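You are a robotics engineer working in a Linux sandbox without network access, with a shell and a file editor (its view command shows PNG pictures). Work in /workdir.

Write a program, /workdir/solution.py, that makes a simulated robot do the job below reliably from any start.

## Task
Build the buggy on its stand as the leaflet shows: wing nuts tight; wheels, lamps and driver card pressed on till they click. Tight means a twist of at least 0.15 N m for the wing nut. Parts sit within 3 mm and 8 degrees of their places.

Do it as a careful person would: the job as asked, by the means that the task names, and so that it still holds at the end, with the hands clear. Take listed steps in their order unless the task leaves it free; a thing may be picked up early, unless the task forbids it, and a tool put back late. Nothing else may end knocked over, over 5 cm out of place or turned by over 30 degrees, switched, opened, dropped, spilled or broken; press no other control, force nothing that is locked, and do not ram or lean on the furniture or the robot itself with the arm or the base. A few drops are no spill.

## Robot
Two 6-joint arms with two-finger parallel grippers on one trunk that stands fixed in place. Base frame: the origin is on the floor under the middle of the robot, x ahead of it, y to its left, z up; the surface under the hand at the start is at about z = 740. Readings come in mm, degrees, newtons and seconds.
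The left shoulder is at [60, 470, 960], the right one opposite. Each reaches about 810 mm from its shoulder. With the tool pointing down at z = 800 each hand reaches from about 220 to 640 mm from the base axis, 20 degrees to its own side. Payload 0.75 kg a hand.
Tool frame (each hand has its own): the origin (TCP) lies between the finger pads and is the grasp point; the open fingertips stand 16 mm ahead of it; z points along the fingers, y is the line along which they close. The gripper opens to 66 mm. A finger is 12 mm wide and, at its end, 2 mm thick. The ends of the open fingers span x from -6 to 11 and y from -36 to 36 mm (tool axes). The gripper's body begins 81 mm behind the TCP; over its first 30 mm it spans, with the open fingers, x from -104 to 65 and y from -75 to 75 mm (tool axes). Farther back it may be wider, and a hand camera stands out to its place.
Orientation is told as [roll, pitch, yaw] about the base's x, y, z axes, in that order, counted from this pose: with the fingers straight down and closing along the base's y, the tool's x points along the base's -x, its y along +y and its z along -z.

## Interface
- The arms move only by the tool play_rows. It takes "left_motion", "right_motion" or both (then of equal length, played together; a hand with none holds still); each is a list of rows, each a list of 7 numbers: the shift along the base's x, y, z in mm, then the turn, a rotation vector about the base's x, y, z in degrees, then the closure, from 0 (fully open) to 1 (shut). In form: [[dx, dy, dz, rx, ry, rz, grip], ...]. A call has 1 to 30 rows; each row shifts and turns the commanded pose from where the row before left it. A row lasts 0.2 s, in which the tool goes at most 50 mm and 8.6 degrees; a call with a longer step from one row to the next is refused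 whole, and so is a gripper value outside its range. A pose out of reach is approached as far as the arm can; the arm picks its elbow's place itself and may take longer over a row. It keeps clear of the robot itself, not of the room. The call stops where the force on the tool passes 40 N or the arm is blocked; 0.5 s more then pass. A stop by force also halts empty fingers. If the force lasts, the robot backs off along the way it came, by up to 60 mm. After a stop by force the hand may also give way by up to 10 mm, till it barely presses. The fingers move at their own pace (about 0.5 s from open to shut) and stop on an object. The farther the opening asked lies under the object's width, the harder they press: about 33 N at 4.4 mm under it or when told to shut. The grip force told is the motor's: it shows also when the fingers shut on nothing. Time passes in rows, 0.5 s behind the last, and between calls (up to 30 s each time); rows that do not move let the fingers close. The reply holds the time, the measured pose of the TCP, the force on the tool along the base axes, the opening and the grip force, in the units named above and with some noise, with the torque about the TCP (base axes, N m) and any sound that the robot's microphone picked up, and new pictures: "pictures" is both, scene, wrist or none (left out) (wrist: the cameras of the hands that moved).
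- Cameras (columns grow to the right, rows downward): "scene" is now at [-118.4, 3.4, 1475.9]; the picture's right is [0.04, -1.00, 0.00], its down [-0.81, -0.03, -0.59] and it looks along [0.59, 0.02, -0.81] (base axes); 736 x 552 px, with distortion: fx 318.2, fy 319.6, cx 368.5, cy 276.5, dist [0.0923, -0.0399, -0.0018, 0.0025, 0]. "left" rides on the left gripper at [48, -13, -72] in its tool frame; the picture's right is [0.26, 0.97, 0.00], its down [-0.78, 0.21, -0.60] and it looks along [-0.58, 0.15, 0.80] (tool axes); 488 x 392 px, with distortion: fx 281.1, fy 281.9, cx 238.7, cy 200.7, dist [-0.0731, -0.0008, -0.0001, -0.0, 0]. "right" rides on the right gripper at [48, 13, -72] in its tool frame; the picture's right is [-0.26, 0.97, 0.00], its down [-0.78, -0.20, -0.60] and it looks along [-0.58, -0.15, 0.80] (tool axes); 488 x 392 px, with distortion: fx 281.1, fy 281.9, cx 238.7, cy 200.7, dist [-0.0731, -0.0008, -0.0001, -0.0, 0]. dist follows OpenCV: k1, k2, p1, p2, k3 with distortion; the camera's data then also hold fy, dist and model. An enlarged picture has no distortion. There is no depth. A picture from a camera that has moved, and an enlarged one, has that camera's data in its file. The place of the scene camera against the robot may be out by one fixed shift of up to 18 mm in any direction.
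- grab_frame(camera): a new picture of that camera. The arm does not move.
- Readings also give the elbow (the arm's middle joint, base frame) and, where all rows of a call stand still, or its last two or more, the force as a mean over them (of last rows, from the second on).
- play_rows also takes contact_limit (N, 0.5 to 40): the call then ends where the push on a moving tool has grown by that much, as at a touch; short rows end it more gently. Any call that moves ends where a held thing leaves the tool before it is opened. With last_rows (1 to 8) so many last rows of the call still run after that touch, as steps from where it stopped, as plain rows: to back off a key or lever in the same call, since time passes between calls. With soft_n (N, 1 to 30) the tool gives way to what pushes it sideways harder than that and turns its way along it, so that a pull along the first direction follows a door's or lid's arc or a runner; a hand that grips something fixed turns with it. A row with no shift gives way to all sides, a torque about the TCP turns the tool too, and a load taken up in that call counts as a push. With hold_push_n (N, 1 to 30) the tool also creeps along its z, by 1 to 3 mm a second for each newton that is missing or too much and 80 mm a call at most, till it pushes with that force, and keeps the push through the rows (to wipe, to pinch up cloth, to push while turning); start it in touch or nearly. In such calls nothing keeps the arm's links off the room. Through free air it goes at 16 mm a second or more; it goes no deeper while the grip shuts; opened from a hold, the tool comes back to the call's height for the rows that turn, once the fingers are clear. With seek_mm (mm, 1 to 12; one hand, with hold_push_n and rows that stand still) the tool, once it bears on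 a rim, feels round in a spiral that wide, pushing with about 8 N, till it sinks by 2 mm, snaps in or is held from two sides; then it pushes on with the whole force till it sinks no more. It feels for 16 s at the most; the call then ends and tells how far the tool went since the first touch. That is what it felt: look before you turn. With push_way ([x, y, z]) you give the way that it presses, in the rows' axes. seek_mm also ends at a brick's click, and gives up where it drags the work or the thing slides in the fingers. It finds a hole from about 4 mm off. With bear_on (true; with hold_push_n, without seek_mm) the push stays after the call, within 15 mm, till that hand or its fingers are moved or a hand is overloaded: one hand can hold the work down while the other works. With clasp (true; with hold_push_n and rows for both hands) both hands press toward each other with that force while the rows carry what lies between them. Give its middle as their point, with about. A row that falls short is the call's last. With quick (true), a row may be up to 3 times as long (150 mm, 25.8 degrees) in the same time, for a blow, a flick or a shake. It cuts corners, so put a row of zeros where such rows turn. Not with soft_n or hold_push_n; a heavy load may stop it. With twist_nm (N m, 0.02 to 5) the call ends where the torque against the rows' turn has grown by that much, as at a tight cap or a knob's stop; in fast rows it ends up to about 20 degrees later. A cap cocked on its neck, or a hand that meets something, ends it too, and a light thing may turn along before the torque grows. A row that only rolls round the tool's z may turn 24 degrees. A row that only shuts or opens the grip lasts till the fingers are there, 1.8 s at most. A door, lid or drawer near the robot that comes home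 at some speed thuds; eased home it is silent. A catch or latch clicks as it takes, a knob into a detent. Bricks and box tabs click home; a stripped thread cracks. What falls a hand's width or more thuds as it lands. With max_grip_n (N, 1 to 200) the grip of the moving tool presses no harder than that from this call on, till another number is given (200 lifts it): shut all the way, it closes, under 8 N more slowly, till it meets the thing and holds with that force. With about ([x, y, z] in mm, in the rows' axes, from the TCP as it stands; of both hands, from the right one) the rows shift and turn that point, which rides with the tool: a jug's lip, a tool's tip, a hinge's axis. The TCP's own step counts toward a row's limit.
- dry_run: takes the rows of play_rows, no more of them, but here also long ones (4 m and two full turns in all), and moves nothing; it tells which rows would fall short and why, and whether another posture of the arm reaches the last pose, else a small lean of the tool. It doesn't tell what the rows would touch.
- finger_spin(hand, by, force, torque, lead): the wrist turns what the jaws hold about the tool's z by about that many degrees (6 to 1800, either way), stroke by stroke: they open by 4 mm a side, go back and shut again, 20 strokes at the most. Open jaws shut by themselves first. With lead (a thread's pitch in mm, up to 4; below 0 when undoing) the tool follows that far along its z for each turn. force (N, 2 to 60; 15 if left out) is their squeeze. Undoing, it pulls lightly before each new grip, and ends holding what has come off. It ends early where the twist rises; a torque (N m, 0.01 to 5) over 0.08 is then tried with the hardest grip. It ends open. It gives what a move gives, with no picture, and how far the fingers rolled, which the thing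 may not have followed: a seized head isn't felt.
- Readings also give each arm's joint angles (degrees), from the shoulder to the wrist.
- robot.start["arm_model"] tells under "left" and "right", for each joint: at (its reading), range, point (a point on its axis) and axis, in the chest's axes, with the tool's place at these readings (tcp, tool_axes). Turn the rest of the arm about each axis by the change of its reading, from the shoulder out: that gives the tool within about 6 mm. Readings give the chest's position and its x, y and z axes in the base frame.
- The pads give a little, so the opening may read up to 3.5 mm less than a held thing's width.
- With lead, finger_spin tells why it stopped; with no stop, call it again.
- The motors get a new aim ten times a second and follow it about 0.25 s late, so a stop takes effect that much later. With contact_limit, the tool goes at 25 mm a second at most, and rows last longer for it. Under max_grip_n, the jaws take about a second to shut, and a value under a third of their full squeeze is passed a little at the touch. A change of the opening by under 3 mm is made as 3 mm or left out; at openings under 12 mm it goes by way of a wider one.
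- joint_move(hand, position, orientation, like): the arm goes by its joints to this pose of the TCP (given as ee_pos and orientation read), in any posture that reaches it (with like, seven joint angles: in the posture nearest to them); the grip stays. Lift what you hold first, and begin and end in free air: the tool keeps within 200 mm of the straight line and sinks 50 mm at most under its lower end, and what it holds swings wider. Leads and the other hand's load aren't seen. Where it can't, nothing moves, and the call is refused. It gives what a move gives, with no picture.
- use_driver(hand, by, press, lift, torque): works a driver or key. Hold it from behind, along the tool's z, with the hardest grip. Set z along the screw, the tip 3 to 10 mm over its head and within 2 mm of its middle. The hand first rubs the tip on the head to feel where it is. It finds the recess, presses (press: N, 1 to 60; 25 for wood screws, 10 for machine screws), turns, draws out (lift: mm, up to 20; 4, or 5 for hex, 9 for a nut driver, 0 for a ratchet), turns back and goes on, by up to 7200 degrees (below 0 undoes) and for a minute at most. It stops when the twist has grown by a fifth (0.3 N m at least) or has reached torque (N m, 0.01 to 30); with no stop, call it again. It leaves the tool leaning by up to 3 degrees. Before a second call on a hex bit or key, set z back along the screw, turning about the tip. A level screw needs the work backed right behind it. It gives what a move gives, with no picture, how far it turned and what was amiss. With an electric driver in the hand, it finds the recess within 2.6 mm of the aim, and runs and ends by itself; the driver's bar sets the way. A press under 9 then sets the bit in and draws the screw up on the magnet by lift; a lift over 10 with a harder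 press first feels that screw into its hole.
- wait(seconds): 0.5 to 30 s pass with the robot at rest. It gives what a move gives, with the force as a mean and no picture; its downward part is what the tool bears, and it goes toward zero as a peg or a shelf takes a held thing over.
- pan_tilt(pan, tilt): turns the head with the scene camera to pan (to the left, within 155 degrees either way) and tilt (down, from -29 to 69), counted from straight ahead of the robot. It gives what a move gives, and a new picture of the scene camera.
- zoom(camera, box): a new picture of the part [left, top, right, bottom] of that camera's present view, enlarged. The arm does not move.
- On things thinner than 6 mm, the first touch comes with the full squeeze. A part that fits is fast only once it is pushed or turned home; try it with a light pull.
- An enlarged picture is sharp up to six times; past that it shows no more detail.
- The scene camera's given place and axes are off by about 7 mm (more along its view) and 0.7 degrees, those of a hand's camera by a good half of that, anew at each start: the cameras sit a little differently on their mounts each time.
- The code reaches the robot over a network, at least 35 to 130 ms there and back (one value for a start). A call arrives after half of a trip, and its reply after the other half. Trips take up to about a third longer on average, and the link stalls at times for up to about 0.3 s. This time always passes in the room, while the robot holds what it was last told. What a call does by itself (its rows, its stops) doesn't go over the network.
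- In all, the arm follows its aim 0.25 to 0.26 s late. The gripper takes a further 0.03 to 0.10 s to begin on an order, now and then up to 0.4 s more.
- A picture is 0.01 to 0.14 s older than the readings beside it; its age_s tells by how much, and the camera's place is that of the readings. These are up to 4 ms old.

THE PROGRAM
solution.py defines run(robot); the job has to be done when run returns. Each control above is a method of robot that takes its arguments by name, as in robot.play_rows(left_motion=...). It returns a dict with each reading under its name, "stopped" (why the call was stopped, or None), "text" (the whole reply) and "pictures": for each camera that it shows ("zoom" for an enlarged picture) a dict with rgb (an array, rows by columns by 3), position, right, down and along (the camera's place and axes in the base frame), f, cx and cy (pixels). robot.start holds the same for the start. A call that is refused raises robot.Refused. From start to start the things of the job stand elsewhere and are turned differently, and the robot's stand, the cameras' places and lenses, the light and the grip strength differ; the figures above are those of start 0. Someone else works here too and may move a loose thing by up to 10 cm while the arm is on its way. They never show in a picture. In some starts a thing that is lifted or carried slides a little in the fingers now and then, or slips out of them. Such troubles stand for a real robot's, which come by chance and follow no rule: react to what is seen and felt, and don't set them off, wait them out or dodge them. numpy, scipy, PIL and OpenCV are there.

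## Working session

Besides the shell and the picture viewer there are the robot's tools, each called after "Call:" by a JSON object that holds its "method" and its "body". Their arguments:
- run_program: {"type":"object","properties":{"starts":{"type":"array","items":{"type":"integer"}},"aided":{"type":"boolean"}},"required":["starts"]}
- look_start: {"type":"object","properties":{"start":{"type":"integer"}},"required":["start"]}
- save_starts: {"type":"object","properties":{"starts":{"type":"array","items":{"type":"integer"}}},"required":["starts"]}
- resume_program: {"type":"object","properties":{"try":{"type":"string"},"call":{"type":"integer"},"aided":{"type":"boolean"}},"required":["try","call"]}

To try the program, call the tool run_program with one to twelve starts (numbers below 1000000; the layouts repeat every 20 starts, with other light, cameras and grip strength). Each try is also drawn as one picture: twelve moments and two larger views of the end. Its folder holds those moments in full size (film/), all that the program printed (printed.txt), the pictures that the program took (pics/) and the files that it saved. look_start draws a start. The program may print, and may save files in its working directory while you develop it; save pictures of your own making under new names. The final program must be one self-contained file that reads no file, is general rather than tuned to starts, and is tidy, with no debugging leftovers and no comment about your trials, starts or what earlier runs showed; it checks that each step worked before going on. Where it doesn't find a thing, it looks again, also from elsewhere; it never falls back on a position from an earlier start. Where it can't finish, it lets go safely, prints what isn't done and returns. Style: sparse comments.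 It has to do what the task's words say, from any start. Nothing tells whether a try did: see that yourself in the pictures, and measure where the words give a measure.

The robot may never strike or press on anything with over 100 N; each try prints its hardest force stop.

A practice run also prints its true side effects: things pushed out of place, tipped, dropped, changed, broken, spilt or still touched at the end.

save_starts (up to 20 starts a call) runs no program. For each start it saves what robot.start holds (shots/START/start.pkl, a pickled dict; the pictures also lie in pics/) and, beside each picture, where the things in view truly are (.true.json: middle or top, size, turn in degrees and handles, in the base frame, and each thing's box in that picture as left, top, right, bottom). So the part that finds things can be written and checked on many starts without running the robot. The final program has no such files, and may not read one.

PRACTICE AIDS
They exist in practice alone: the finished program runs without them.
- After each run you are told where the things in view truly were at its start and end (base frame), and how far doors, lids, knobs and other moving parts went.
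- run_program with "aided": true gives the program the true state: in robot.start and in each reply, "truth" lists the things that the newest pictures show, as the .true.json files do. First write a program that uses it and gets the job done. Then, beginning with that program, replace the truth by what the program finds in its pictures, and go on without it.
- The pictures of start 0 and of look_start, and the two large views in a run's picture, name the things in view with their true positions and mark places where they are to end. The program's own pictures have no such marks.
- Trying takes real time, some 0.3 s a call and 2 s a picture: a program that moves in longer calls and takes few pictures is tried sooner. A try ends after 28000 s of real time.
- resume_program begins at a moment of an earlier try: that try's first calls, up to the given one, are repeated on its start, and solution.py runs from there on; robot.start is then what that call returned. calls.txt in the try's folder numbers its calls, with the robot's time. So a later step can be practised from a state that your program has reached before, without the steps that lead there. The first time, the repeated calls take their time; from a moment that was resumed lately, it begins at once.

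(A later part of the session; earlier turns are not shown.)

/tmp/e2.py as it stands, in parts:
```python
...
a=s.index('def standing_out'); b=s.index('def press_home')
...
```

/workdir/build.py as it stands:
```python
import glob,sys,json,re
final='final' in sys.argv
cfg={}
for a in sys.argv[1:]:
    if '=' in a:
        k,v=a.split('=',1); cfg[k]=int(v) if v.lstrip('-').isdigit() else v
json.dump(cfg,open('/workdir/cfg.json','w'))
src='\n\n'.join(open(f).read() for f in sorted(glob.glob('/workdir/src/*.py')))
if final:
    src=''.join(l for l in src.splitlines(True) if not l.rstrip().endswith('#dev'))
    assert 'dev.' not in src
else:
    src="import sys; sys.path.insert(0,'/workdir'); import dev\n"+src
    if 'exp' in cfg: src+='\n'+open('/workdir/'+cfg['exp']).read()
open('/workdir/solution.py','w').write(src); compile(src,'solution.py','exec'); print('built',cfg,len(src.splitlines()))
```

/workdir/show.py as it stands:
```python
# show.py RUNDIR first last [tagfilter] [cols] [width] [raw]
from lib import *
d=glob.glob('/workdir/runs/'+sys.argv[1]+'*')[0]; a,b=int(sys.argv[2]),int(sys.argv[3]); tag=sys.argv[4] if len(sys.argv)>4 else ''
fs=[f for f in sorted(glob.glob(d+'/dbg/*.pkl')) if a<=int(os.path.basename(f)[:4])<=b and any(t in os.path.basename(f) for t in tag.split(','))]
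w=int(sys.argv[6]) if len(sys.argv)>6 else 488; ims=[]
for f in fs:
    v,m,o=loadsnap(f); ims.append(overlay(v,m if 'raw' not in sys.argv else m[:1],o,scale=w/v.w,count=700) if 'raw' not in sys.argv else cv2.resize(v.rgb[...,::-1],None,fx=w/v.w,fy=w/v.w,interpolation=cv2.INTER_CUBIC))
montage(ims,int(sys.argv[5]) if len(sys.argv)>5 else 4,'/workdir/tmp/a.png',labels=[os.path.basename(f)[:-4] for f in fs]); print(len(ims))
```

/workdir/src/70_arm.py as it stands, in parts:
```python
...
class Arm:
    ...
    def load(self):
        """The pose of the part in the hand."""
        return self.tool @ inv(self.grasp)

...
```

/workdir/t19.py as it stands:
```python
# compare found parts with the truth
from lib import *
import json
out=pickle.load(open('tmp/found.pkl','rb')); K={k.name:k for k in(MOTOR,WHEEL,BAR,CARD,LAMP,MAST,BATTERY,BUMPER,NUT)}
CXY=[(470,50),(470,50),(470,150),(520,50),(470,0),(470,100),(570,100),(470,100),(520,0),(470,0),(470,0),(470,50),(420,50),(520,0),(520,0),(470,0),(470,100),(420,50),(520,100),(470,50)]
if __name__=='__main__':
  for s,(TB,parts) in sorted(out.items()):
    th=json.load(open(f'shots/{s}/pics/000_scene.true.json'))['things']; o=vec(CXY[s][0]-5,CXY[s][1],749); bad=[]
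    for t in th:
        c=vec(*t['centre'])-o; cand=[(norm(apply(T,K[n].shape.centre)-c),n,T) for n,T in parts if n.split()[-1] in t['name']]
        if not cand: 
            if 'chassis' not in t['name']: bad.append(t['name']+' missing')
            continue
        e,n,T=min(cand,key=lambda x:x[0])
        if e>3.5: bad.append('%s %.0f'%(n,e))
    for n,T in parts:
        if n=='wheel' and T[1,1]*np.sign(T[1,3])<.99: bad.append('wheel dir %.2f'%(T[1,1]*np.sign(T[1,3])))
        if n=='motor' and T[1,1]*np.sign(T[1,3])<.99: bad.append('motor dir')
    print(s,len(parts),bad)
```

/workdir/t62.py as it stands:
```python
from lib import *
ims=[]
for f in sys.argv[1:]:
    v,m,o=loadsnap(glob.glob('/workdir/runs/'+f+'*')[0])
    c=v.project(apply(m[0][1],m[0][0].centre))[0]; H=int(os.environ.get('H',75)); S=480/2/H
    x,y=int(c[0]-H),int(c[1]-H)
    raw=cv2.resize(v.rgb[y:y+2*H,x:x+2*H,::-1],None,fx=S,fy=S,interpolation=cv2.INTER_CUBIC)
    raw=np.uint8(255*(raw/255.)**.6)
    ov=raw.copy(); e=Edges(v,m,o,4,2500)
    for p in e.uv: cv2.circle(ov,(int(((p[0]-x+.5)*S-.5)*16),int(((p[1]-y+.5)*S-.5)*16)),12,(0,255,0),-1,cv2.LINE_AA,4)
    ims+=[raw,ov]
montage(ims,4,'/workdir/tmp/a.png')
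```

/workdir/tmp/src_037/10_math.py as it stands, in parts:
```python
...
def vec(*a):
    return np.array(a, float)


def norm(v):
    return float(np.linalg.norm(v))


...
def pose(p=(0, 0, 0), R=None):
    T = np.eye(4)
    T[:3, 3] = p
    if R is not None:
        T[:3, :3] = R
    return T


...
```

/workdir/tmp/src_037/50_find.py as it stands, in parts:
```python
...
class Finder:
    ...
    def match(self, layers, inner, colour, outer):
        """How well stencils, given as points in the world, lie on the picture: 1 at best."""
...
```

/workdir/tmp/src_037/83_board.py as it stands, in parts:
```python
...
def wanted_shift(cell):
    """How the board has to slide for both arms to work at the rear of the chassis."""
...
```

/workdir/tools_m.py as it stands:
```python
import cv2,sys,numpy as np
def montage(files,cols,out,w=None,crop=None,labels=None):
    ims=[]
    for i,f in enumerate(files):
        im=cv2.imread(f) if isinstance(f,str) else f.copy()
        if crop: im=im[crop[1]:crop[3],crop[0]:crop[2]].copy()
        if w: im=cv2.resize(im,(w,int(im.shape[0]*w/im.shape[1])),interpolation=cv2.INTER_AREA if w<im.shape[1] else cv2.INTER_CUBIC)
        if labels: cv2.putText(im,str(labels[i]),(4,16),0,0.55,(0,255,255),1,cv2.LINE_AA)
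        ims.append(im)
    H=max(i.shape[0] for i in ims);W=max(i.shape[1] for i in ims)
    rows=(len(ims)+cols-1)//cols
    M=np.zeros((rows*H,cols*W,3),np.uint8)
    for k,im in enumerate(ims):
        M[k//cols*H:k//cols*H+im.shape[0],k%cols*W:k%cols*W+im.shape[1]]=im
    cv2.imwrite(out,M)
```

```bash
cd /workdir && cat > t72.py <<'E'
from lib import *
from t19 import CXY
class A: pass
o=[]
for s in range(20):
    c=A(); a=A(); a.board=pose(vec(CXY[s][0]-5,CXY[s][1],749)); c.arms=[a]; c.table=np.eye(4)
    w=wanted_shift(c); o.append('%d:%d:%d'%(s,-w[0],-w[1]) if norm(w)>=32 else str(s))
print(' '.join(o))
E
L=$(./r t72.py); echo $L; set -- $L; (./r t23.py ${@:1:10} > tmp/p1.txt 2>&1 &) ; ./r t23.py ${@:11:10} > tmp/p2.txt; sleep 8; cat tmp/p1.txt tmp/p2.txt
```

```text
0 1 2:68:22 3:67:0 4:68:0 5:53:0 6:140:0 7:53:0 8:118:0 9:68:0 10:68:0 11 12 13:118:0 14:118:0 15:68:0 16:53:0 17 18:103:0 19
0 [465  50] 8s rrmot:rl7/38° llam:rl12/52° rlam:r7/52° dcar:r9/52°
1 [465  50] 5s fwnut:lr9/60° llam:rl12/52° ? dcar:r13/52°p0.3
2:68:22 [397 128] 8s rrmot:rl6/15° frmot:l6/23° rwnut:ll10/60° llam:ll12/52° rlam:r9/45°s0.3 dcar:rl15/52°
3:67:0 [448  50] 7s fwnut:lr9/60° llam:rl16/52° rlam:rl15/52° dcar:rl15/52°
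4:68:0 [397   0] 13s llam:rr18/52°s0.2 rlam:rr18/52°s0.2 dcar:rr16/52°
5:53:0 [412 100] 11s rwnut:ll10/60° fwnut:ll10/60° llam:l6/52° rlam:rl16/45° dcar:rl15/52°
6:140:0 [425 100] 8s bum:l10/22°(-16, 0) llam:rl12/52° rlam:r8/52° dcar:rl15/52°
7:53:0 [412 100] 9s bum:l9/34° llam:rl12/52° rlam:rl15/45° dcar:rl15/52°
8:118:0 [397   0] 7s llam:r12/52°s0.2 rlam:r12/52°s0.2 dcar:rl13/52°
9:68:0 [397   0] 8s rwnut:ll10/60° llam:rr18/52°s0.2 ? dcar:r13/52°s0.2
10:68:0 [397   0] 15s llam:rr18/52°s0.2 rlam:rr19/52°s0.2 dcar:rr15/52°
11 [465  50] 7s rwnut:ll10/60° fwnut:lr9/60° bum:l9/34°(-8, 0) llam:rr12/52° rlam:rl16/52° dcar:r14/52°s0.2
12 [415  50] 8s fwnut:ll10/60° llam:rl17/52° rlam:r8/45°s0.3 dcar:r8/52°
13:118:0 [397   0] 15s llam:rr18/52°s0.2 rlam:r18/52°s0.2[6s](-8, 24) dcar:rl13/52°
14:118:0 [397   0] 48s rwnut:ll9/60° fwnut:ll10/60° llam:NONE rlam:rr18/52°s0.2 dcar:rr15/52°
15:68:0 [397   0] 10s fwnut:ll11/60° llam:rr18/52°s0.2 rlam:rr18/52°s0.2 dcar:r7/52°
16:53:0 [412 100] 10s rwnut:ll10/60° fwnut:ll24/60°p0.3(-16, 0) llam:rl12/52° rlam:rl17/45° dcar:rl15/52°
17 [415  50] 8s rwnut:lr10/60° fwnut:lr10/60° llam:ll14/52° rlam:rl20/45° dcar:r9/52°
18:103:0 [412 100] 16s rwnut:ll22/60°!(-16, 24) fwnut:NONE llam:ll12/52° rlam:rl15/45° dcar:rl16/52° ?
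19 [465  50] 5s rwnut:l7/60°(-8, 0) llam:rl16/52° rlam:rl12/52° dcar:r10/52°
```

```bash
cd /workdir && cp src/60_plan.py tmp/60_new.py && cp tmp/src_037/60_plan.py src/60_plan.py && ./r t23.py 16:53:0 18:103:0; cp tmp/60_new.py src/60_plan.py; grep -E "leg wing|SLID|slide" runs/036_start38/log.txt | cut -c1-150; cat t68.py; python - <<'E'
import pickle,numpy as np
np.set_printoptions(precision=1,suppress=True)
out=pickle.load(open('/workdir/tmp/found.pkl','rb'))
for s in(16,18):
    for n,T in out[s][1]:
        if n in('wing nut','bumper'): print(s,n,T[:3,3],T[:3,2],T[:3,0])
E
```

```text
16:53:0 [412 100] 12s rwnut:ll10/60° fwnut:ll24/60°p0.3(-16, 0) llam:rl12/52° rlam:rl17/45° dcar:rl15/52°
18:103:0 [412 100] 15s rwnut:ll22/60°!(-16, 24) fwnut:NONE llam:ll12/52° rlam:rl15/45° dcar:rl16/52° ?
42 113s slide [-104.8 0.0 0.0] left 1.76 lean 26.00 56 [-0.8 0.0 0.6]
54 135s BOARD SLID [-105.7 3.4 0.6 0.0 0.0 0.0]
59 140s BOARD SLID [0.4 3.9 -0.6 0.0 0.0 2.3]
222 363s leg wing nut left 4.68 True lean 29.42 open 44.00 [0.0 0.0 1.0]
365 624s leg wing nut left 9.57 False lean 3.32 open 44.00 [0.0 0.0 1.0]
380 650s leg wing nut left 3.77 True lean 28.49 open 44.00 [0.0 0.0 1.0]
from t67 import *
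import collections
a,idx=sys.argv[1].split('/'); seat,arms,things,T,goals,parts=scene(a,int(idx))
old=lib.cheapest; N=[0]
def ch(*a):
    N[0]+=1; p=old(*a); t=a[2][p].sum()
    if N[0]%50==0: print('  turn',N[0],'%.1f'%t,len(a[0]),[(int(a[0][i]),'%.1f'%a[2][i]) for i in p])
    return p
lib.cheapest=ch
for spare in (1,HELD):
    t=time.time(); P=Planner(seat.kind,arms,things,spare=spare); leg=P.plan(T,goals,seat.way,seat.travel-seat.drop)
    print(spare,leg and leg.cost,leg and [(x[0],x[1]) for x in leg.info[0]],N,'%.0fs'%(time.time()-t),collections.Counter((min(k[1],2),v is not None) for k,v in P.seen.items()))
    if leg: break
16 bumper [149.6 341.4   5.5] [ 0. -0.  1.] [ 0.8 -0.6 -0. ]
16 wing nut [-105.4  291.     5.8] [-1.  -0.3  0. ] [ 0.3 -1.   0. ]
16 wing nut [-91.8 368.6  20.3] [-0.5 -0.6 -0.6] [ 0.4  0.5 -0.8]
18 bumper [-181.1  340.4    1. ] [0.6 0.  0.8] [ 0.8  0.  -0.6]
18 wing nut [-96.3 366.3   5.9] [ 0.6 -0.8 -0. ] [ 0.8  0.6 -0. ]
18 wing nut [-58.9 289.9   5.8] [-0.9 -0.3  0. ] [ 0.3 -0.9  0. ]
```

```bash
cd /workdir && python build.py bad=1 tries=7 cap=4200 && rm -rf tmp/src_038 && cp -r src tmp/src_038
```

```text
built {'bad': 1, 'tries': 7, 'cap': 4200} 2592
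```

Call:
{"method": "run_program", "body": {"starts": [40,42,51,78]}}

```text
start 40: the program ran to its end; ended at 1340 s after 884 calls; force stops 0; side effects: none; picture: runs/038_start40/film.png
truly, at the start (base frame, mm): yellow drive motor middle [405.0, 282.0, 760.0], turned 0.0 degrees; yellow drive motor middle [535.0, 282.0, 760.0], turned 180.0 degrees; yellow drive motor middle [405.0, -182.0, 760.0], turned 0.0 degrees; yellow drive motor middle [535.0, -182.0, 760.0], turned -180.0 degrees; teal clamp bar middle [457.0, 390.0, 760.0], turned -90.0 degrees; teal clamp bar middle [509.0, 390.0, 760.0], turned -90.0 degrees; grey bumper middle [562.0, 460.0, 755.0], turned -123.0 degrees; block battery middle [489.0, -230.0, 773.0], turned 120.0 degrees; flag mast middle [580.0, -303.0, 801.0], turned -90.0 degrees; red wheel middle [363.0, 184.0, 775.0], turned 0.0 degrees; red wheel middle [453.0, 184.0, 775.0], turned -180.0 degrees; red wheel middle [363.0, -84.0, 775.0], turned 0.0 degrees; red wheel middle [453.0, -84.0, 775.0], turned 180.0 degrees; wing nut middle [355.0, 415.0, 755.0], turned 162.0 degrees; amber lamp middle [254.0, -290.0, 747.0], turned 82.0 degrees; wing nut middle [409.0, 351.0, 755.0], turned -34.0 degrees
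truly, at the end (base frame, mm): yellow drive motor middle [449.0, 84.0, 781.0], turned 1.0 degrees; yellow drive motor middle [532.0, 85.0, 781.0], turned -179.0 degrees; yellow drive motor middle [450.0, 5.0, 781.0], turned 1.0 degrees; yellow drive motor middle [534.0, 6.0, 781.0], turned -179.0 degrees; teal clamp bar middle [436.0, 44.0, 795.0], turned -91.0 degrees; teal clamp bar middle [546.0, 46.0, 795.0], turned -90.0 degrees; grey bumper middle [397.0, 44.0, 776.0], turned 90.0 degrees; block battery middle [506.0, 45.0, 794.0], turned 91.0 degrees; flag mast middle [595.0, 46.0, 822.0], turned 0.0 degrees; red wheel middle [429.0, 100.0, 781.0], turned 1.0 degrees; red wheel middle [553.0, 102.0, 781.0], turned -179.0 degrees; red wheel middle [430.0, -12.0, 781.0], turned 1.0 degrees; red wheel middle [554.0, -11.0, 781.0], turned -179.0 degrees; wing nut middle [436.0, 44.0, 806.0], turned -38.0 degrees; amber lamp middle [397.0, 74.0, 791.0], turned 43.0 degrees; wing nut middle [546.0, 45.0, 806.0], turned -31.0 degrees
trouble: the lamp is not where it was
given up: [] sim 1340 real 2516

start 42: the program ran to its end; ended at 1374 s after 932 calls; force stops 0; side effects: none; picture: runs/038_start42/film.png
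truly, at the start (base frame, mm): yellow drive motor middle [405.0, 382.0, 760.0], turned 0.0 degrees; yellow drive motor middle [535.0, 382.0, 760.0], turned 180.0 degrees; yellow drive motor middle [405.0, -82.0, 760.0], turned 0.0 degrees; yellow drive motor middle [535.0, -82.0, 760.0], turned -180.0 degrees; teal clamp bar middle [457.0, 490.0, 760.0], turned -90.0 degrees; teal clamp bar middle [509.0, 490.0, 760.0], turned -90.0 degrees; grey bumper middle [532.0, 563.0, 755.0], turned 169.0 degrees; block battery middle [372.0, -243.0, 773.0], turned -16.0 degrees; flag mast middle [580.0, -203.0, 801.0], turned -90.0 degrees; red wheel middle [363.0, 284.0, 775.0], turned 0.0 degrees; red wheel middle [453.0, 284.0, 775.0], turned -180.0 degrees; red wheel middle [363.0, 16.0, 775.0], turned 0.0 degrees; red wheel middle [453.0, 16.0, 775.0], turned 180.0 degrees; wing nut middle [349.0, 529.0, 755.0], turned 32.0 degrees; amber lamp middle [314.0, 92.0, 756.0], turned -125.0 degrees; wing nut middle [539.0, 429.0, 755.0], turned 113.0 degrees
truly, at the end (base frame, mm): yellow drive motor middle [440.0, 187.0, 781.0], turned 6.0 degrees; yellow drive motor middle [523.0, 196.0, 781.0], turned -174.0 degrees; yellow drive motor middle [447.0, 109.0, 781.0], turned 6.0 degrees; yellow drive motor middle [530.0, 117.0, 781.0], turned -174.0 degrees; teal clamp bar middle [431.0, 146.0, 795.0], turned 95.0 degrees; teal clamp bar middle [539.0, 158.0, 795.0], turned 95.0 degrees; grey bumper middle [392.0, 143.0, 776.0], turned -84.0 degrees; block battery middle [500.0, 154.0, 794.0], turned -85.0 degrees; flag mast middle [589.0, 163.0, 822.0], turned 5.0 degrees; red wheel middle [418.0, 202.0, 781.0], turned 6.0 degrees; red wheel middle [542.0, 214.0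, 781.0], turned -174.0 degrees; red wheel middle [429.0, 90.0, 781.0], turned 6.0 degrees; red wheel middle [552.0, 103.0, 781.0], turned -174.0 degrees; wing nut middle [430.0, 147.0, 806.0], turned 29.0 degrees; amber lamp middle [389.0, 172.0, 791.0], turned -44.0 degrees; wing nut middle [540.0, 158.0, 806.0], turned -86.0 degrees
trouble: the driver card has slid in the fingers
given up: [] sim 1374 real 2691

start 51: the program ran to its end; ended at 1343 s after 920 calls; force stops 1, the hardest at 44 N; side effects: none; picture: runs/038_start51/film.png
truly, at the start (base frame, mm): yellow drive motor middle [405.0, 282.0, 760.0], turned 0.0 degrees; yellow drive motor middle [535.0, 282.0, 760.0], turned -180.0 degrees; yellow drive motor middle [405.0, -182.0, 760.0], turned 0.0 degrees; yellow drive motor middle [535.0, -182.0, 760.0], turned -180.0 degrees; teal clamp bar middle [457.0, 390.0, 760.0], turned -90.0 degrees; teal clamp bar middle [509.0, 390.0, 760.0], turned -90.0 degrees; grey bumper middle [651.0, 445.0, 750.0], turned 81.0 degrees; block battery middle [415.0, -227.0, 773.0], turned -154.0 degrees; flag mast middle [580.0, -303.0, 801.0], turned -90.0 degrees; red wheel middle [363.0, 184.0, 775.0], turned 0.0 degrees; red wheel middle [453.0, 184.0, 775.0], turned -180.0 degrees; red wheel middle [363.0, -84.0, 775.0], turned 0.0 degrees; red wheel middle [453.0, -84.0, 775.0], turned 180.0 degrees; wing nut middle [360.0, 443.0, 755.0], turned 81.0 degrees; amber lamp middle [513.0, -97.0, 756.0], turned -75.0 degrees; wing nut middle [548.0, 436.0, 755.0], turned 117.0 degrees
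truly, at the end (base frame, mm): yellow drive motor middle [447.0, 90.0, 781.0], turned -1.0 degrees; yellow drive motor middle [530.0, 90.0, 781.0], turned 179.0 degrees; yellow drive motor middle [446.0, 12.0, 781.0], turned -1.0 degrees; yellow drive motor middle [529.0, 11.0, 781.0], turned 179.0 degrees; teal clamp bar middle [433.0, 50.0, 795.0], turned -92.0 degrees; teal clamp bar middle [543.0, 50.0, 795.0], turned -91.0 degrees; grey bumper middle [394.0, 51.0, 776.0], turned 89.0 degrees; block battery middle [503.0, 50.0, 794.0], turned 89.0 degrees; flag mast middle [592.0, 49.0, 822.0], turned -1.0 degrees; red wheel middle [427.0, 107.0, 781.0], turned -1.0 degrees; red wheel middle [551.0, 106.0, 781.0], turned 179.0 degrees; red wheel middle [426.0, -5.0, 781.0], turned -1.0 degrees; red wheel middle [550.0, -6.0, 781.0], turned 179.0 degrees; wing nut middle [433.0, 51.0, 806.0], turned 38.0 degrees; amber lamp middle [394.0, 81.0, 791.0], turned -170.0 degrees; wing nut middle [543.0, 50.0, 806.0], turned -92.0 degrees
trouble: the bumper is not where it was
trouble: the right lamp has slid in the fingers
given up: [] sim 1343 real 2499

start 78: the program ran to its end; ended at 1709 s after 1084 calls; force stops 0; side effects: none; picture: runs/038_start78/film.png
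truly, at the start (base frame, mm): yellow drive motor middle [455.0, 332.0, 760.0], turned 0.0 degrees; yellow drive motor middle [584.0, 332.0, 760.0], turned -180.0 degrees; yellow drive motor middle [456.0, -132.0, 760.0], turned 0.0 degrees; yellow drive motor middle [585.0, -132.0, 760.0], turned -180.0 degrees; teal clamp bar middle [507.0, 440.0, 760.0], turned -90.0 degrees; teal clamp bar middle [559.0, 440.0, 760.0], turned -90.0 degrees; grey bumper middle [331.0, 424.0, 746.0], turned 89.0 degrees; block battery middle [568.0, -256.0, 773.0], turned 92.0 degrees; flag mast middle [630.0, -253.0, 801.0], turned -90.0 degrees; red wheel middle [413.0, 234.0, 775.0], turned 0.0 degrees; red wheel middle [503.0, 234.0, 775.0], turned -180.0 degrees; red wheel middle [413.0, -34.0, 775.0], turned 0.0 degrees; red wheel middle [503.0, -34.0, 775.0], turned -180.0 degrees; wing nut middle [424.0, 458.0, 755.0], turned 40.0 degrees; amber lamp middle [378.0, 72.0, 756.0], turned 167.0 degrees; wing nut middle [449.0, 386.0, 755.0], turned -69.0 degrees
truly, at the end (base frame, mm): yellow drive motor middle [484.0, 150.0, 781.0], turned 5.0 degrees; yellow drive motor middle [567.0, 157.0, 781.0], turned -175.0 degrees; yellow drive motor middle [491.0, 71.0, 781.0], turned 5.0 degrees; yellow drive motor middle [574.0, 78.0, 781.0], turned -175.0 degrees; teal clamp bar middle [474.0, 108.0, 795.0], turned 94.0 degrees; teal clamp bar middle [584.0, 120.0, 795.0], turned -86.0 degrees; grey bumper middle [435.0, 106.0, 776.0], turned 95.0 degrees; block battery middle [544.0, 115.0, 794.0], turned 95.0 degrees; flag mast middle [632.0, 123.0, 822.0], turned 4.0 degrees; red wheel middle [463.0, 164.0, 781.0], turned 5.0 degrees; red wheel middle [586.0, 175.0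, 781.0], turned -175.0 degrees; red wheel middle [472.0, 53.0, 781.0], turned 5.0 degrees; red wheel middle [595.0, 64.0, 781.0], turned -175.0 degrees; wing nut middle [474.0, 109.0, 806.0], turned -9.0 degrees; amber lamp middle [433.0, 136.0, 791.0], turned -118.0 degrees; wing nut middle [584.0, 119.0, 806.0], turned -88.0 degrees
trouble: not all parts are found
trouble: the battery was not caught
trouble: the battery is not where it was
trouble: the driver card is not where it was
trouble: the driver card was not caught
trouble: the driver card is not where it was
given up: [] sim 1709 real 3305
```

```bash
cd /workdir; for s in 40 42 51 78; do echo == $s; grep -E "TROUBLE|trouble|ENTERED|TIGHT|BUG|GIVEN|STOP|SOUND|route" runs/038_start$s/log.txt | grep -vE "ENTERED .* [0-3]$|twist|torque|key" | sed "s/SOUND \['snap'\]/snap/" | cut -c1-130 | awk '{printf "%s; ", $0} END{print ""}'; done; ls runs/038_start40/film; python -c "
import cv2
print(cv2.imread('runs/038_start40/film.png').shape)"
```

```text
== 40
354 576s TIGHT 0.36 -0.12; 482 836s TIGHT 0.44 0.27; 525 880s snap; 578 940s snap; 616 982s snap; 655 1024s snap; 727 1124s snap; 737 1144s TROUBLE the lamp is not where it was; 788 1210s snap; 828 1256s snap; 
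== 42
350 563s TIGHT 0.41 -0.29; 488 827s TIGHT 0.36 -0.76; 530 870s snap; 573 918s snap; 617 964s snap; 656 1003s snap; 729 1106s snap; 764 1145s snap; 812 1205s trouble in insert the driver card has slid in the fingers; 813 1206s TROUBLE the driver card has slid in the fingers; 846 1255s snap; 
== 51
315 508s TIGHT 0.37 0.33; 444 755s STOP stopped in row 20 (left hand): the held thing left the tool; the commanded pose is now the measured one; 481 794s TIGHT 0.34 -0.64; 520 832s snap; 563 879s snap; 603 920s snap; 644 964s snap; 655 984s TROUBLE the bumper is not where it was; 728 1084s snap; 763 1139s trouble in insert the right lamp has slid in the fingers; 764 1141s STOP stopped in row 6 (left hand): the force on the tool passed its limit at 44 N (the readings are from after the stop); 766 1143s TROUBLE the right lamp has slid in the fingers; 827 1227s ENTERED right lamp 5; 830 1229s snap; 861 1262s snap; 
== 78
49 110s TROUBLE not all parts are found; 161 301s route 5.27 22.00 9.08 1 1 26; 254 417s ENTERED front right motor 6; 445 746s TIGHT 0.40 0.07; 555 984s STOP stopped in row 15 (left hand): the held thing left the tool; the commanded pose is now the measured one; 574 1004s TIGHT 0.34 0.27; 608 1040s snap; 624 1062s route 3.01 16.44 7.97 1 5 26; 653 1089s snap; 692 1134s snap; 739 1183s snap; 807 1267s snap; 856 1331s snap; 874 1362s TROUBLE the battery was not caught; 884 1381s TROUBLE the battery is not where it was; 889 1386s route 6.17 22.00 10.94 1 5 26; 893 1400s TROUBLE the driver card is not where it was; 899 1407s route 6.41 22.00 11.64 1 5 26; 901 1422s route 7.25 13.10 12.95 5 1 26; 915 1447s TROUBLE the driver card was not caught; 945 1488s TROUBLE the driver card is not where it was; 950 1494s route 10.52 22.00 8.61 1 5 26; 952 1504s route 10.67 12.34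 9.56 1 5 26; 963 1522s route 7.47 7.77 17.00 1 1 26; 991 1563s snap; 
00_0s.png
01_49s.png
02_92s.png
03_153s.png
04_223s.png
05_319s.png
06_438s.png
07_616s.png
08_814s.png
09_1001s.png
10_1148s.png
11_1340s.png
(1000, 1280, 3)
```

View /workdir/runs/038_start78/film.png

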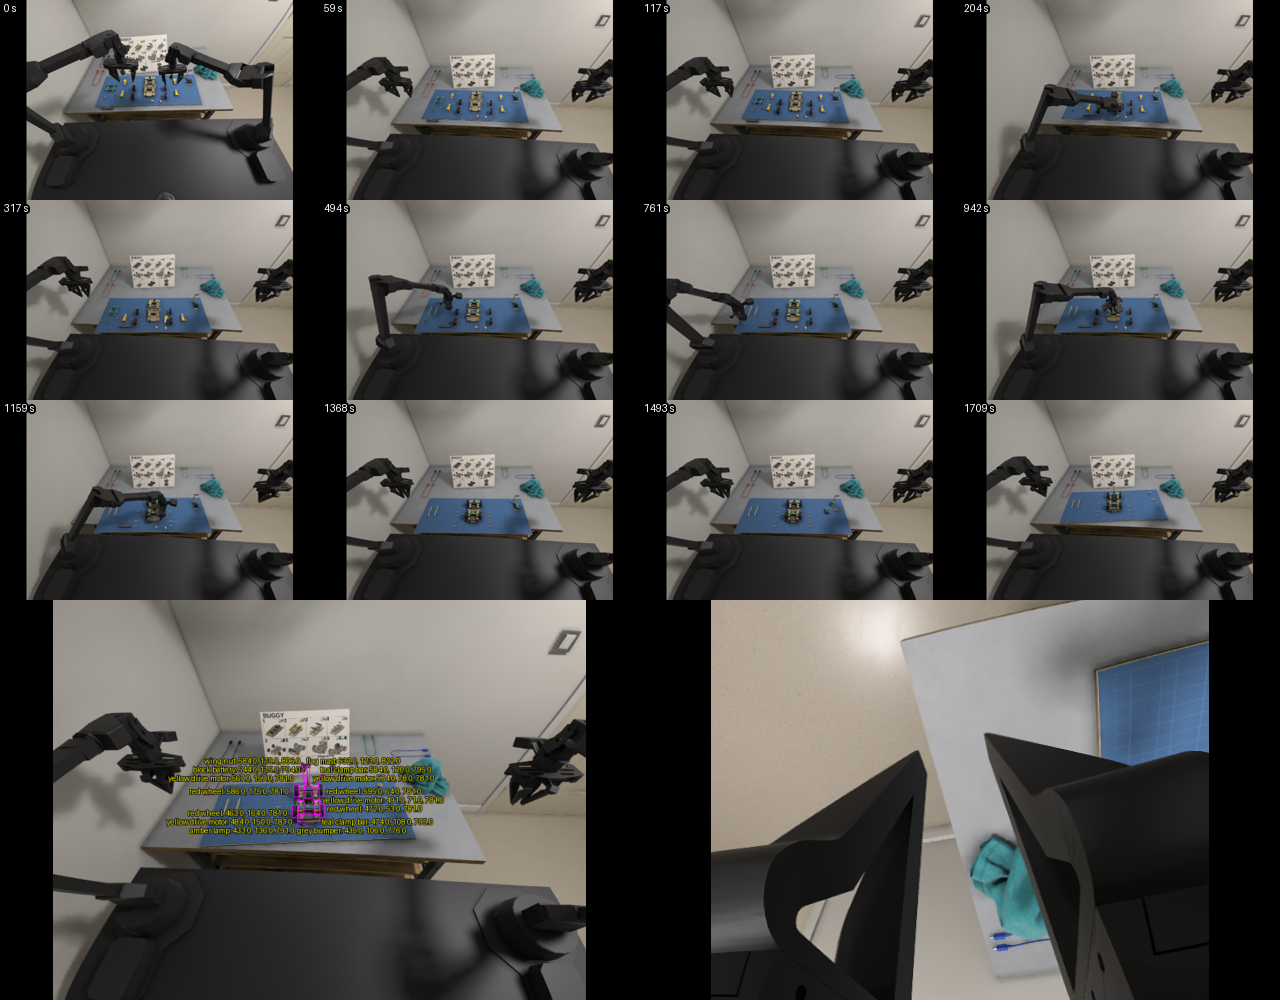

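```bash
cd /workdir && f(){ awk -v a=$2 -v b=$3 '$1>=a && $1<=b' runs/038_start$1/log.txt | grep -vE " (look|key|chassis|survey|CHECKPOINT) " | cut -c1-150; echo; }; f 51 746 768; f 42 800 815; ./r show.py 038_start51 752 775 held,ins,part 5 380
```

```text
749 1115s part lamp [0.7 0.3 0.0 0.0 0.0 -0.6] 0.90 81.00 0
749 1115s leg lamp left 6.35 True lean 37.45 open 30.00 [0.0 0.0 1.0]
752 1126s part lamp [0.1 0.1 -0.0 -0.0 -0.0 0.4] 0.95 91.00 0
755 1127s part lamp [0.3 -0.0 0.0 0.0 0.0 -0.5] 0.85 99.03 0
757 1130s pinch off [0.5 0.2 -0.2 0.1 0.1 0.0]
758 1131s width 12.80 14.00
761 1132s load [-0.2 -0.1 -2.1 -0.7 -1.4 -0.2] 0.69 101.00 2.14
761 1132s load [0.2 -0.2 -2.6 -1.6 -1.0 -0.0] 0.70 100.00 2.65
763 1139s load [-0.1 -0.2 0.0 -0.4 -2.5 -0.2] 0.35 76.67 0.78
763 1139s load [-2.6 -0.3 -0.2 1.7 -24.5 3.3] 0.45 74.30 7.91
763 1139s    seen aside [-2.0 -2.4 0.0] h [23.6] turn [3.4 24.4 0.1] F [-2.4 3.2 3.4]
763 1139s trouble in insert the right lamp has slid in the fingers
764 1141s STOP stopped in row 6 (left hand): the force on the tool passed its limit at 44 N (the readings are from after the stop); the commanded pose
766 1143s TROUBLE the right lamp has slid in the fingers
768 1148s load [1.3 0.0 -0.0 0.1 17.7 0.2] 0.77 95.00 5.47
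768 1148s load [2.8 0.2 -1.2 -2.9 25.2 -1.9] 0.83 99.00 8.22

800 1196s load [0.2 -0.0 -0.1 0.2 0.3 -0.1] 0.80 201.55 0.23
800 1196s    seen aside [-1.2 1.1 0.0] h [18.9 19.1] turn [-0.3 -0.4 0.6] F [-2.5 5.7 2.1]
801 1198s    glide aside [-2.0 -0.9 0.0] h [5.7 5.8] turn [-0.3 -0.0 0.2] F [-4.0 5.2 4.3]
802 1198s load [-0.0 -0.1 -0.3 0.2 -1.2 -0.1] 0.80 203.64 0.48
802 1198s    seen aside [-2.8 -0.6 0.0] h [5.6 5.7] turn [-0.2 1.4 0.2] F [-4.0 5.2 4.3]
803 1199s    creep aside [-0.6 -0.1 0.0] h [2.0 2.1] turn [-0.2 1.4 0.3] F [-3.8 5.3 4.5]
804 1200s    stroke aside [-0.3 -0.5 0.0] h [-2.0 -1.8] turn [-0.4 1.3 0.2] F [-5.4 4.8 7.5]
805 1200s load [0.2 -0.1 -0.1 0.0 0.3 -0.4] 0.80 202.08 0.25
805 1200s    seen aside [0.5 -1.0 0.0] h [-2.0 -1.6] turn [-0.7 -0.1 0.2] F [-5.4 4.8 7.5]
807 1201s load [0.0 -0.0 -0.4 -0.4 -3.1 -0.6] 0.82 214.19 1.02
807 1201s    seen aside [0.3 -1.1 0.0] h [-2.0 -1.5] turn [-0.8 2.5 0.3] F [-8.4 9.8 13.5]
809 1202s load [-0.1 -0.0 -0.4 -0.8 -5.4 -0.7] 0.79 217.72 1.70
809 1202s load [0.2 -0.1 -1.6 -1.5 -7.3 -1.0] 0.77 197.10 2.77
809 1202s    seen aside [0.4 -0.9 0.0] h [-1.9 -1.6] turn [-0.7 1.2 0.3] F [-6.1 5.6 15.4]
811 1204s load [-0.2 0.0 -0.6 -1.1 -10.2 -0.9] 0.81 226.16 3.15
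811 1204s load [-0.0 -0.1 -1.0 -1.3 -10.1 -1.2] 0.81 226.69 3.23
811 1204s    seen aside [0.5 -0.9 0.0] h [-2.0 -1.8] turn [-0.5 3.5 0.4] F [-7.1 11.2 17.3]
812 1205s trouble in insert the driver card has slid in the fingers
813 1206s TROUBLE the driver card has slid in the fingers

5
```

View /workdir/tmp/a.png

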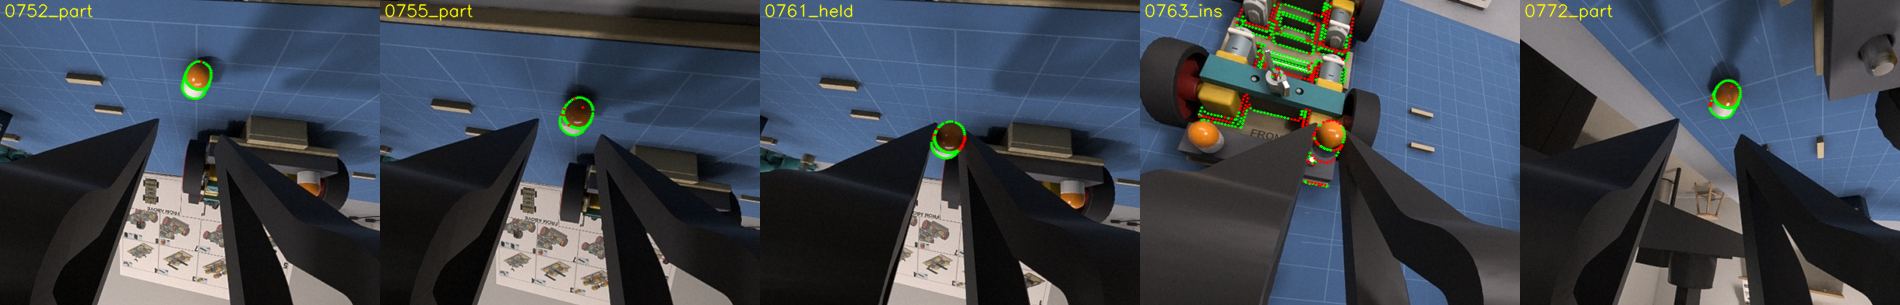

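```bash
cd /workdir && cat > t73.py <<'E'
import glob,re,collections,numpy as np
R=collections.defaultdict(list)
for f in sorted(glob.glob('runs/03[6-9]_*/log.txt')+glob.glob('runs/04*/log.txt')):
    seq=None; kind=None
    for l in open(f):
        m=re.match(r'\d+ \S+ leg (.*) (left|right) ',l)
        if m: kind=m[1]
        m=re.match(r'(\d+) \S+ +(stroke|seen|glide) aside \[(.*?)\] h \[(.*?)\]',l)
        if m:
            h=np.array(m[4].split(),float).mean()
            if m[2]=='glide':
                if seq and len(seq)>2: R[kind].append('%s/%s:'%(f[5:8]+f[14:16],m[1])+','.join('%.1f'%-x for x in seq)+'X')
                seq=None
            if m[2]=='stroke': seq=[h]
            if m[2]=='seen' and seq is not None: seq.append(h)
        if 'ENTERED' in l and seq: R[kind].append(','.join('%.1f'%-x for x in seq[1:])); seq=None
for k,v in R.items(): print(k,len(v),' '.join(v[-34:]),'\n  ',[x for x in v[:-34] if 'X' in x])
E
./r t73.py; H=50 ./r t62.py 038_start51/dbg/0761 038_start51/dbg/0763
```

```text
motor 32 3.5,5.8 3.5,5.9 3.5,5.3 1.5,6.0 1.5,5.7 2.6,5.8 2.0,5.8 3.4,5.9 2.8,5.9 2.8,5.7 1.4,4.9 4.2,5.2 3.7,6.0 2.4,5.5 2.5,5.9 2.1,6.2 1.2,5.5 3.4,6.0 3.1,4.1,3.8 1.4,5.8 3.1,5.9 1.4,3.7,3.8 2.3,5.6 2.9,6.1 3.4,5.7 1.8,5.8 3.3,4.9 2.8,5.2 2.4,5.9 2.7,5.7 1.5,6.2 3.2,6.1 
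   []
clamp bar 16 3.0,16.1 1.9,16.4 3.6,15.8 1.7,15.8 2.8,15.3 3.4,16.4 3.4,16.1 2.4,16.2 2.2,16.0 3.6,16.6 2.3,15.8 4.0,16.0 1.9,15.8 3.5,16.0 2.3,16.4 2.2,15.3 
   []
wing nut 16 2.3,5.7 1.7,4.8 1.5,4.8 2.7,5.9 2.8,3.6 2.1,6.7 3.5,6.1 2.3,6.6 3.6,5.4 3.9,5.5 2.4,6.3 2.6,6.7 3.0,6.1 2.7,2.3,4.6 4.5,6.1 3.1,5.7 
   []
wheel 32 2.0,2.0,2.4,7.4 1.2,2.0,2.5,7.7 2.5,7.6 1.6,6.8 3.3,6.9 1.4,6.6 2.2,7.3 1.6,6.7 2.2,7.4 2.6,7.6 4.1,7.9 2.5,7.1 2.1,6.3 1.6,6.8 2.1,7.7 1.6,6.7 2.1,2.2,7.6 2.4,6.8 3.1,7.9 2.4,7.1 2.9,6.7 1.9,2.3,7.6 2.6,7.7 1.7,7.2 2.1,2.2,7.4 1.8,7.0 2.3,7.6 1.6,6.6 1.4,6.0 2.3,6.9 2.2,7.6 1.4,7.3 
   []
bumper 12 3.2,10.5 2.9,12.1 2.6,11.5 2.1,11.9 3.4,12.6 4.2,11.9 3.0,12.0 3.4,11.4 2.4,11.9 4.0,11.8 3.5,12.1 3.3,12.4 
   []
lamp 16 3.4,3.7 3.0,3.1 4.2,4.4 3.2,4.0 2.8,3.9 3.2,4.2 1.8,6.0 2.7,3.9 3.0,4.1 1.5,3.2 3.1,5.3 3.8,4.0 2.8,4.1 3.2,3.1 2.7,4.6 2.5,4.0 
   []
driver card 14 2.8,7.0 3.0,6.8 3.5,6.8 2.0,6.7 03722/105:2.3,2.0,2.4,2.3,2.2X 3.5,6.7 4.6,5.7 3.0,6.8 03840/822:2.5,1.9,2.0,2.0,2.0X 3.5,6.1 03842/837:1.9,1.8,1.8,1.8,1.9,-18.4X 3.2,5.3 1.8,6.4 3.5,6.8 
   []
battery 14 03621/817:1.5,1.3,1.0,0.4,0.2X 03621/898:1.4,1.1,-21.8X 1.5,8.6 2.3,10.3 2.5,13.2 3.2,9.5 2.5,9.9 3.3,9.9 2.1,10.1 2.7,9.8 3.6,9.2 3.5,9.6 1.5,8.6 3.8,8.8 
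   []
flag mast 12 2.1,15.6 3.5,14.0 3.9,14.7 5.7,14.0 2.9,13.9 2.4,14.9 1.9,13.5,13.5,13.6 2.5,14.8 2.1,14.2 2.2,13.9 1.7,13.7 4.1,13.0,13.1 
   []
```

View /workdir/tmp/a.png

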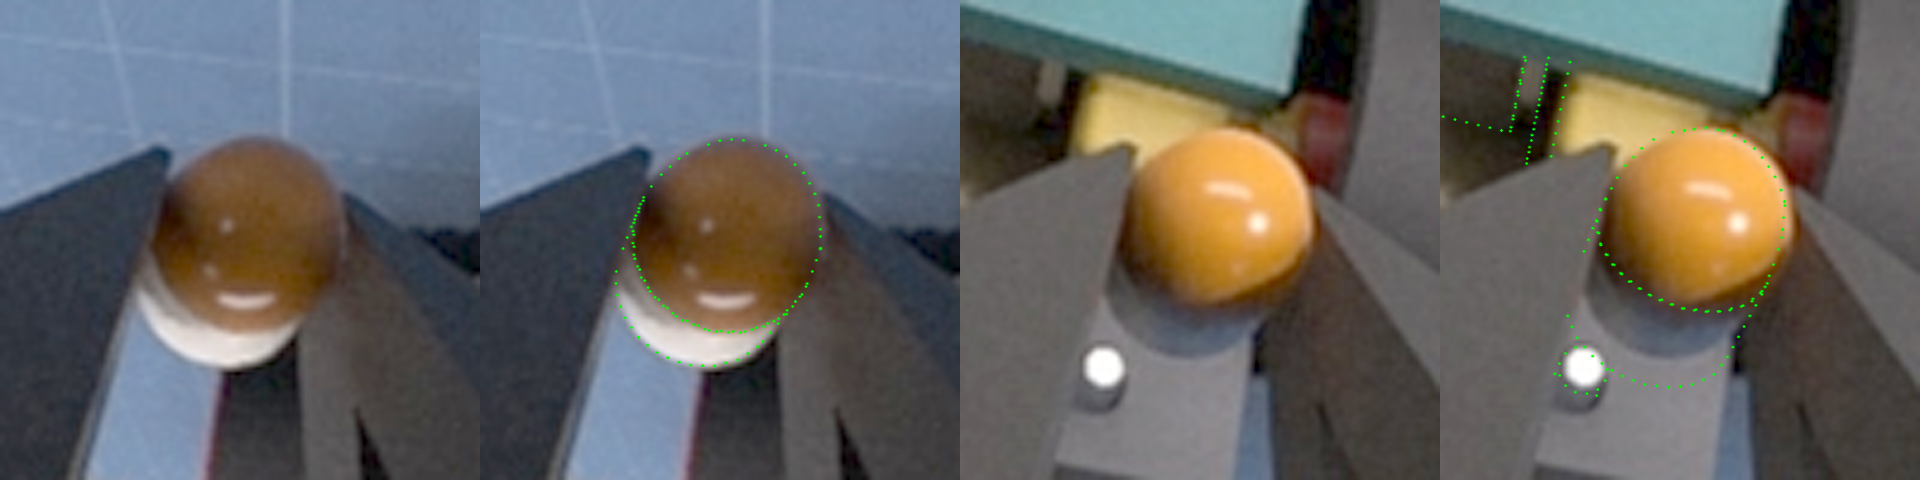

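```bash
cd /workdir && f(){ awk -v a=$2 -v b=$3 '$1>=a && $1<=b' runs/038_start$1/log.txt | grep -vE " (look|key|chassis|survey|CHECKPOINT|  )" | cut -c1-130; echo; }; f 40 731 750; f 51 650 665;  f 78 860 962; ./r show.py 038_start78 860 962 held,part 6 320
```

```text
731 1128s PLACED left lamp [0.5 -0.6 -0.5 -0.4 -0.7 -0.1] out -0.44 0.90 63.21
731 1128s leg lamp right 7.13 True lean 37.50 open 30.00 [0.0 0.0 1.0]
735 1140s part lamp [-0.8 0.7 -0.0 -0.0 -0.0 0.5] 0.00 69.28 0
737 1144s part lamp [-0.4 0.5 -0.0 -0.0 -0.0 0.1] 0.00 33.61 0
737 1144s TROUBLE the lamp is not where it was
742 1148s BOARD SLID [6.1 -5.4 0.2 0.0 -0.0 -0.4]
742 1148s leg lamp right 11.54 False lean 0.02 open 30.00 [0.0 0.0 1.0]
745 1157s part lamp [0.2 -0.1 0.0 0.0 -0.0 -0.7] 0.01 54.73 0
745 1157s part lamp [-20.2 0.1 -0.0 -0.0 0.0 1.6] 0.96 57.18 0.03
745 1157s leg lamp right 12.90 False lean 0.02 open 30.00 [0.0 0.0 1.0]
748 1160s part lamp [-0.1 -0.1 -0.0 0.0 0.0 0.3] 0.94 52.43 0
750 1162s part lamp [-0.2 0.2 -0.0 0.0 0.0 0.9] 0.91 63.48 0

650 970s PLACED front right wheel [0.1 0.3 -0.2 -0.2 1.1 -0.4] out -0.10 0.74 151.23
650 970s leg bumper left 9.57 True lean 10.74 open 37.63 [0.0 0.0 1.0]
653 982s part bumper [-1.7 2.0 0.0 -0.1 0.0 3.4] 0.42 82.09 0
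655 984s part bumper [-0.6 -1.4 0.0 0.0 -0.0 0.2] 0.39 95.43 0
655 984s TROUBLE the bumper is not where it was
661 993s leg bumper left 4.85 True lean 7.99 open 34.00 [0.0 0.0 1.0]
663 1004s part bumper [0.1 -0.7 0.0 0.0 0.2 0.0] 0.81 116.64 0
665 1005s part bumper [-0.1 0.2 0.0 -0.0 0.1 0.1] 0.96 143.01 0

860 1334s PLACED right lamp [0.8 0.4 -1.1 -0.8 -0.1 -0.5] out -1.01 0.90 56.22
860 1334s leg battery right 0.02 True lean 0.21 open 33.40 [0.0 0.0 1.0]
863 1348s part battery [-9.9 -0.7 -0.0 -0.0 0.0 1.9] 0.45 153.79 0
865 1351s part battery [0.8 -0.6 -3.5 0.3 1.7 -1.4] 0.52 165.85 0
872 1360s pinch off [8.0 -1.9 3.8 0.5 -1.3 -0.6]
872 1360s width 34.90 17.40
874 1362s TROUBLE the battery was not caught
880 1368s BOARD SLID [-5.8 0.2 -0.0 0.0 0.0 -1.1]
880 1368s leg battery right 0.01 True lean 1.96 open 42.20 [0.0 0.0 1.0]
882 1378s part battery [5.3 -1.4 1.0 -2.9 -0.7 -2.7] 0.40 155.18 0
884 1381s part battery [0.9 3.8 -0.4 3.3 -2.6 -2.9] 0.39 85.21 0
884 1381s part battery [58.5 56.7 16.7 36.6 101.8 100.5] 0.00 0 0.10
884 1381s TROUBLE the battery is not where it was
889 1386s leg driver card right 16.88 False lean 38.67 open 46 [-0.0 -0.3 0.9]
889 1386s route 6.17 22.00 10.94 1 5 26
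891 1396s part driver card [3.6 4.5 0.4 -0.5 -1.9 -0.3] 0.48 131.98 0
893 1400s part driver card [2.4 2.8 -2.9 -1.2 1.4 -4.3] 0.38 142.83 0
893 1400s TROUBLE the driver card is not where it was
899 1407s leg driver card right 20.19 False lean 38.53 open 46 [-0.1 -0.3 0.9]
899 1407s route 6.41 22.00 11.64 1 5 26
901 1422s part driver card [-0.4 -4.7 2.0 2.2 0.3 -3.0] 0.25 195.47 0
901 1422s part driver card [16.2 -14.3 7.4 4.1 -12.4 -101.3] 0.50 219.16 0.10
901 1422s leg driver card right 19.30 False lean 41.17 open 35 [0.0 0.0 1.0]
901 1422s route 7.25 13.10 12.95 5 1 26
904 1434s part driver card [2.6 -2.8 -1.3 -2.2 -2.2 -2.4] 0.46 183.21 0
906 1438s part driver card [-0.4 1.1 0.4 0.4 -5.7 1.4] 0.50 223.08 0
913 1445s pinch off [3.5 3.3 6.8 0.6 -0.9 -0.1]
913 1445s width 35.20 30
915 1447s TROUBLE the driver card was not caught
922 1458s leg battery right 0.03 True lean 9.52 open 42.20 [0.0 0.0 1.0]
924 1466s part battery [5.6 -1.6 -2.4 0.6 3.2 -0.6] 0.66 152.75 0
926 1468s part battery [1.5 -0.4 -4.7 1.0 -2.5 -0.1] 0.68 178.40 0
932 1474s pinch off [0.4 -0.3 0.4 0.1 -0.0 -0.0]
933 1474s width 25.50 26.20
935 1476s load [-0.4 0.0 0.7 0.1 -1.3 -0.9] 0.85 194.98 0.95
937 1478s load [0.0 -0.0 -0.0 0.6 0.3 -0.0] 0.84 189.45 0.21
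941 1483s part battery [0.1 -0.2 0.0 0.0 0.0 -0.1] 0.81 170.87 0
941 1483s leg driver card right 16.21 False lean 5.18 open 46 [0.0 0.0 1.0]
943 1486s part driver card [-2.3 -7.4 -0.2 -0.7 -0.5 -11.8] 0.21 161.36 0
945 1488s part driver card [-7.3 -4.7 -0.5 0.6 0.3 -9.0] 0.25 105.94 0
945 1488s TROUBLE the driver card is not where it was
950 1494s leg driver card right 18.14 False lean 20.72 open 46 [0.0 0.0 1.0]
950 1494s route 10.52 22.00 8.61 1 5 26
952 1504s part driver card [3.5 -0.2 -2.1 6.3 0.7 2.2] 0.69 212.26 0
952 1504s leg driver card right 20.37 False lean 21.56 open 46 [0.0 0.0 1.0]
952 1504s route 10.67 12.34 9.56 1 5 26
955 1514s part driver card [2.1 1.3 -0.3 -1.1 -4.2 0.2] 0.68 215.48 0
955 1514s part driver card [1.2 -0.3 -2.1 -2.6 -3.9 -0.1] 0.75 210.13 0.03
957 1516s part driver card [-0.0 0.3 -0.2 0.4 0.3 -0.1] 0.75 200.36 0
960 1520s pinch off [0.2 -0.3 0.8 0.1 -0.1 -0.1]
961 1521s width 28.90 30

18
```

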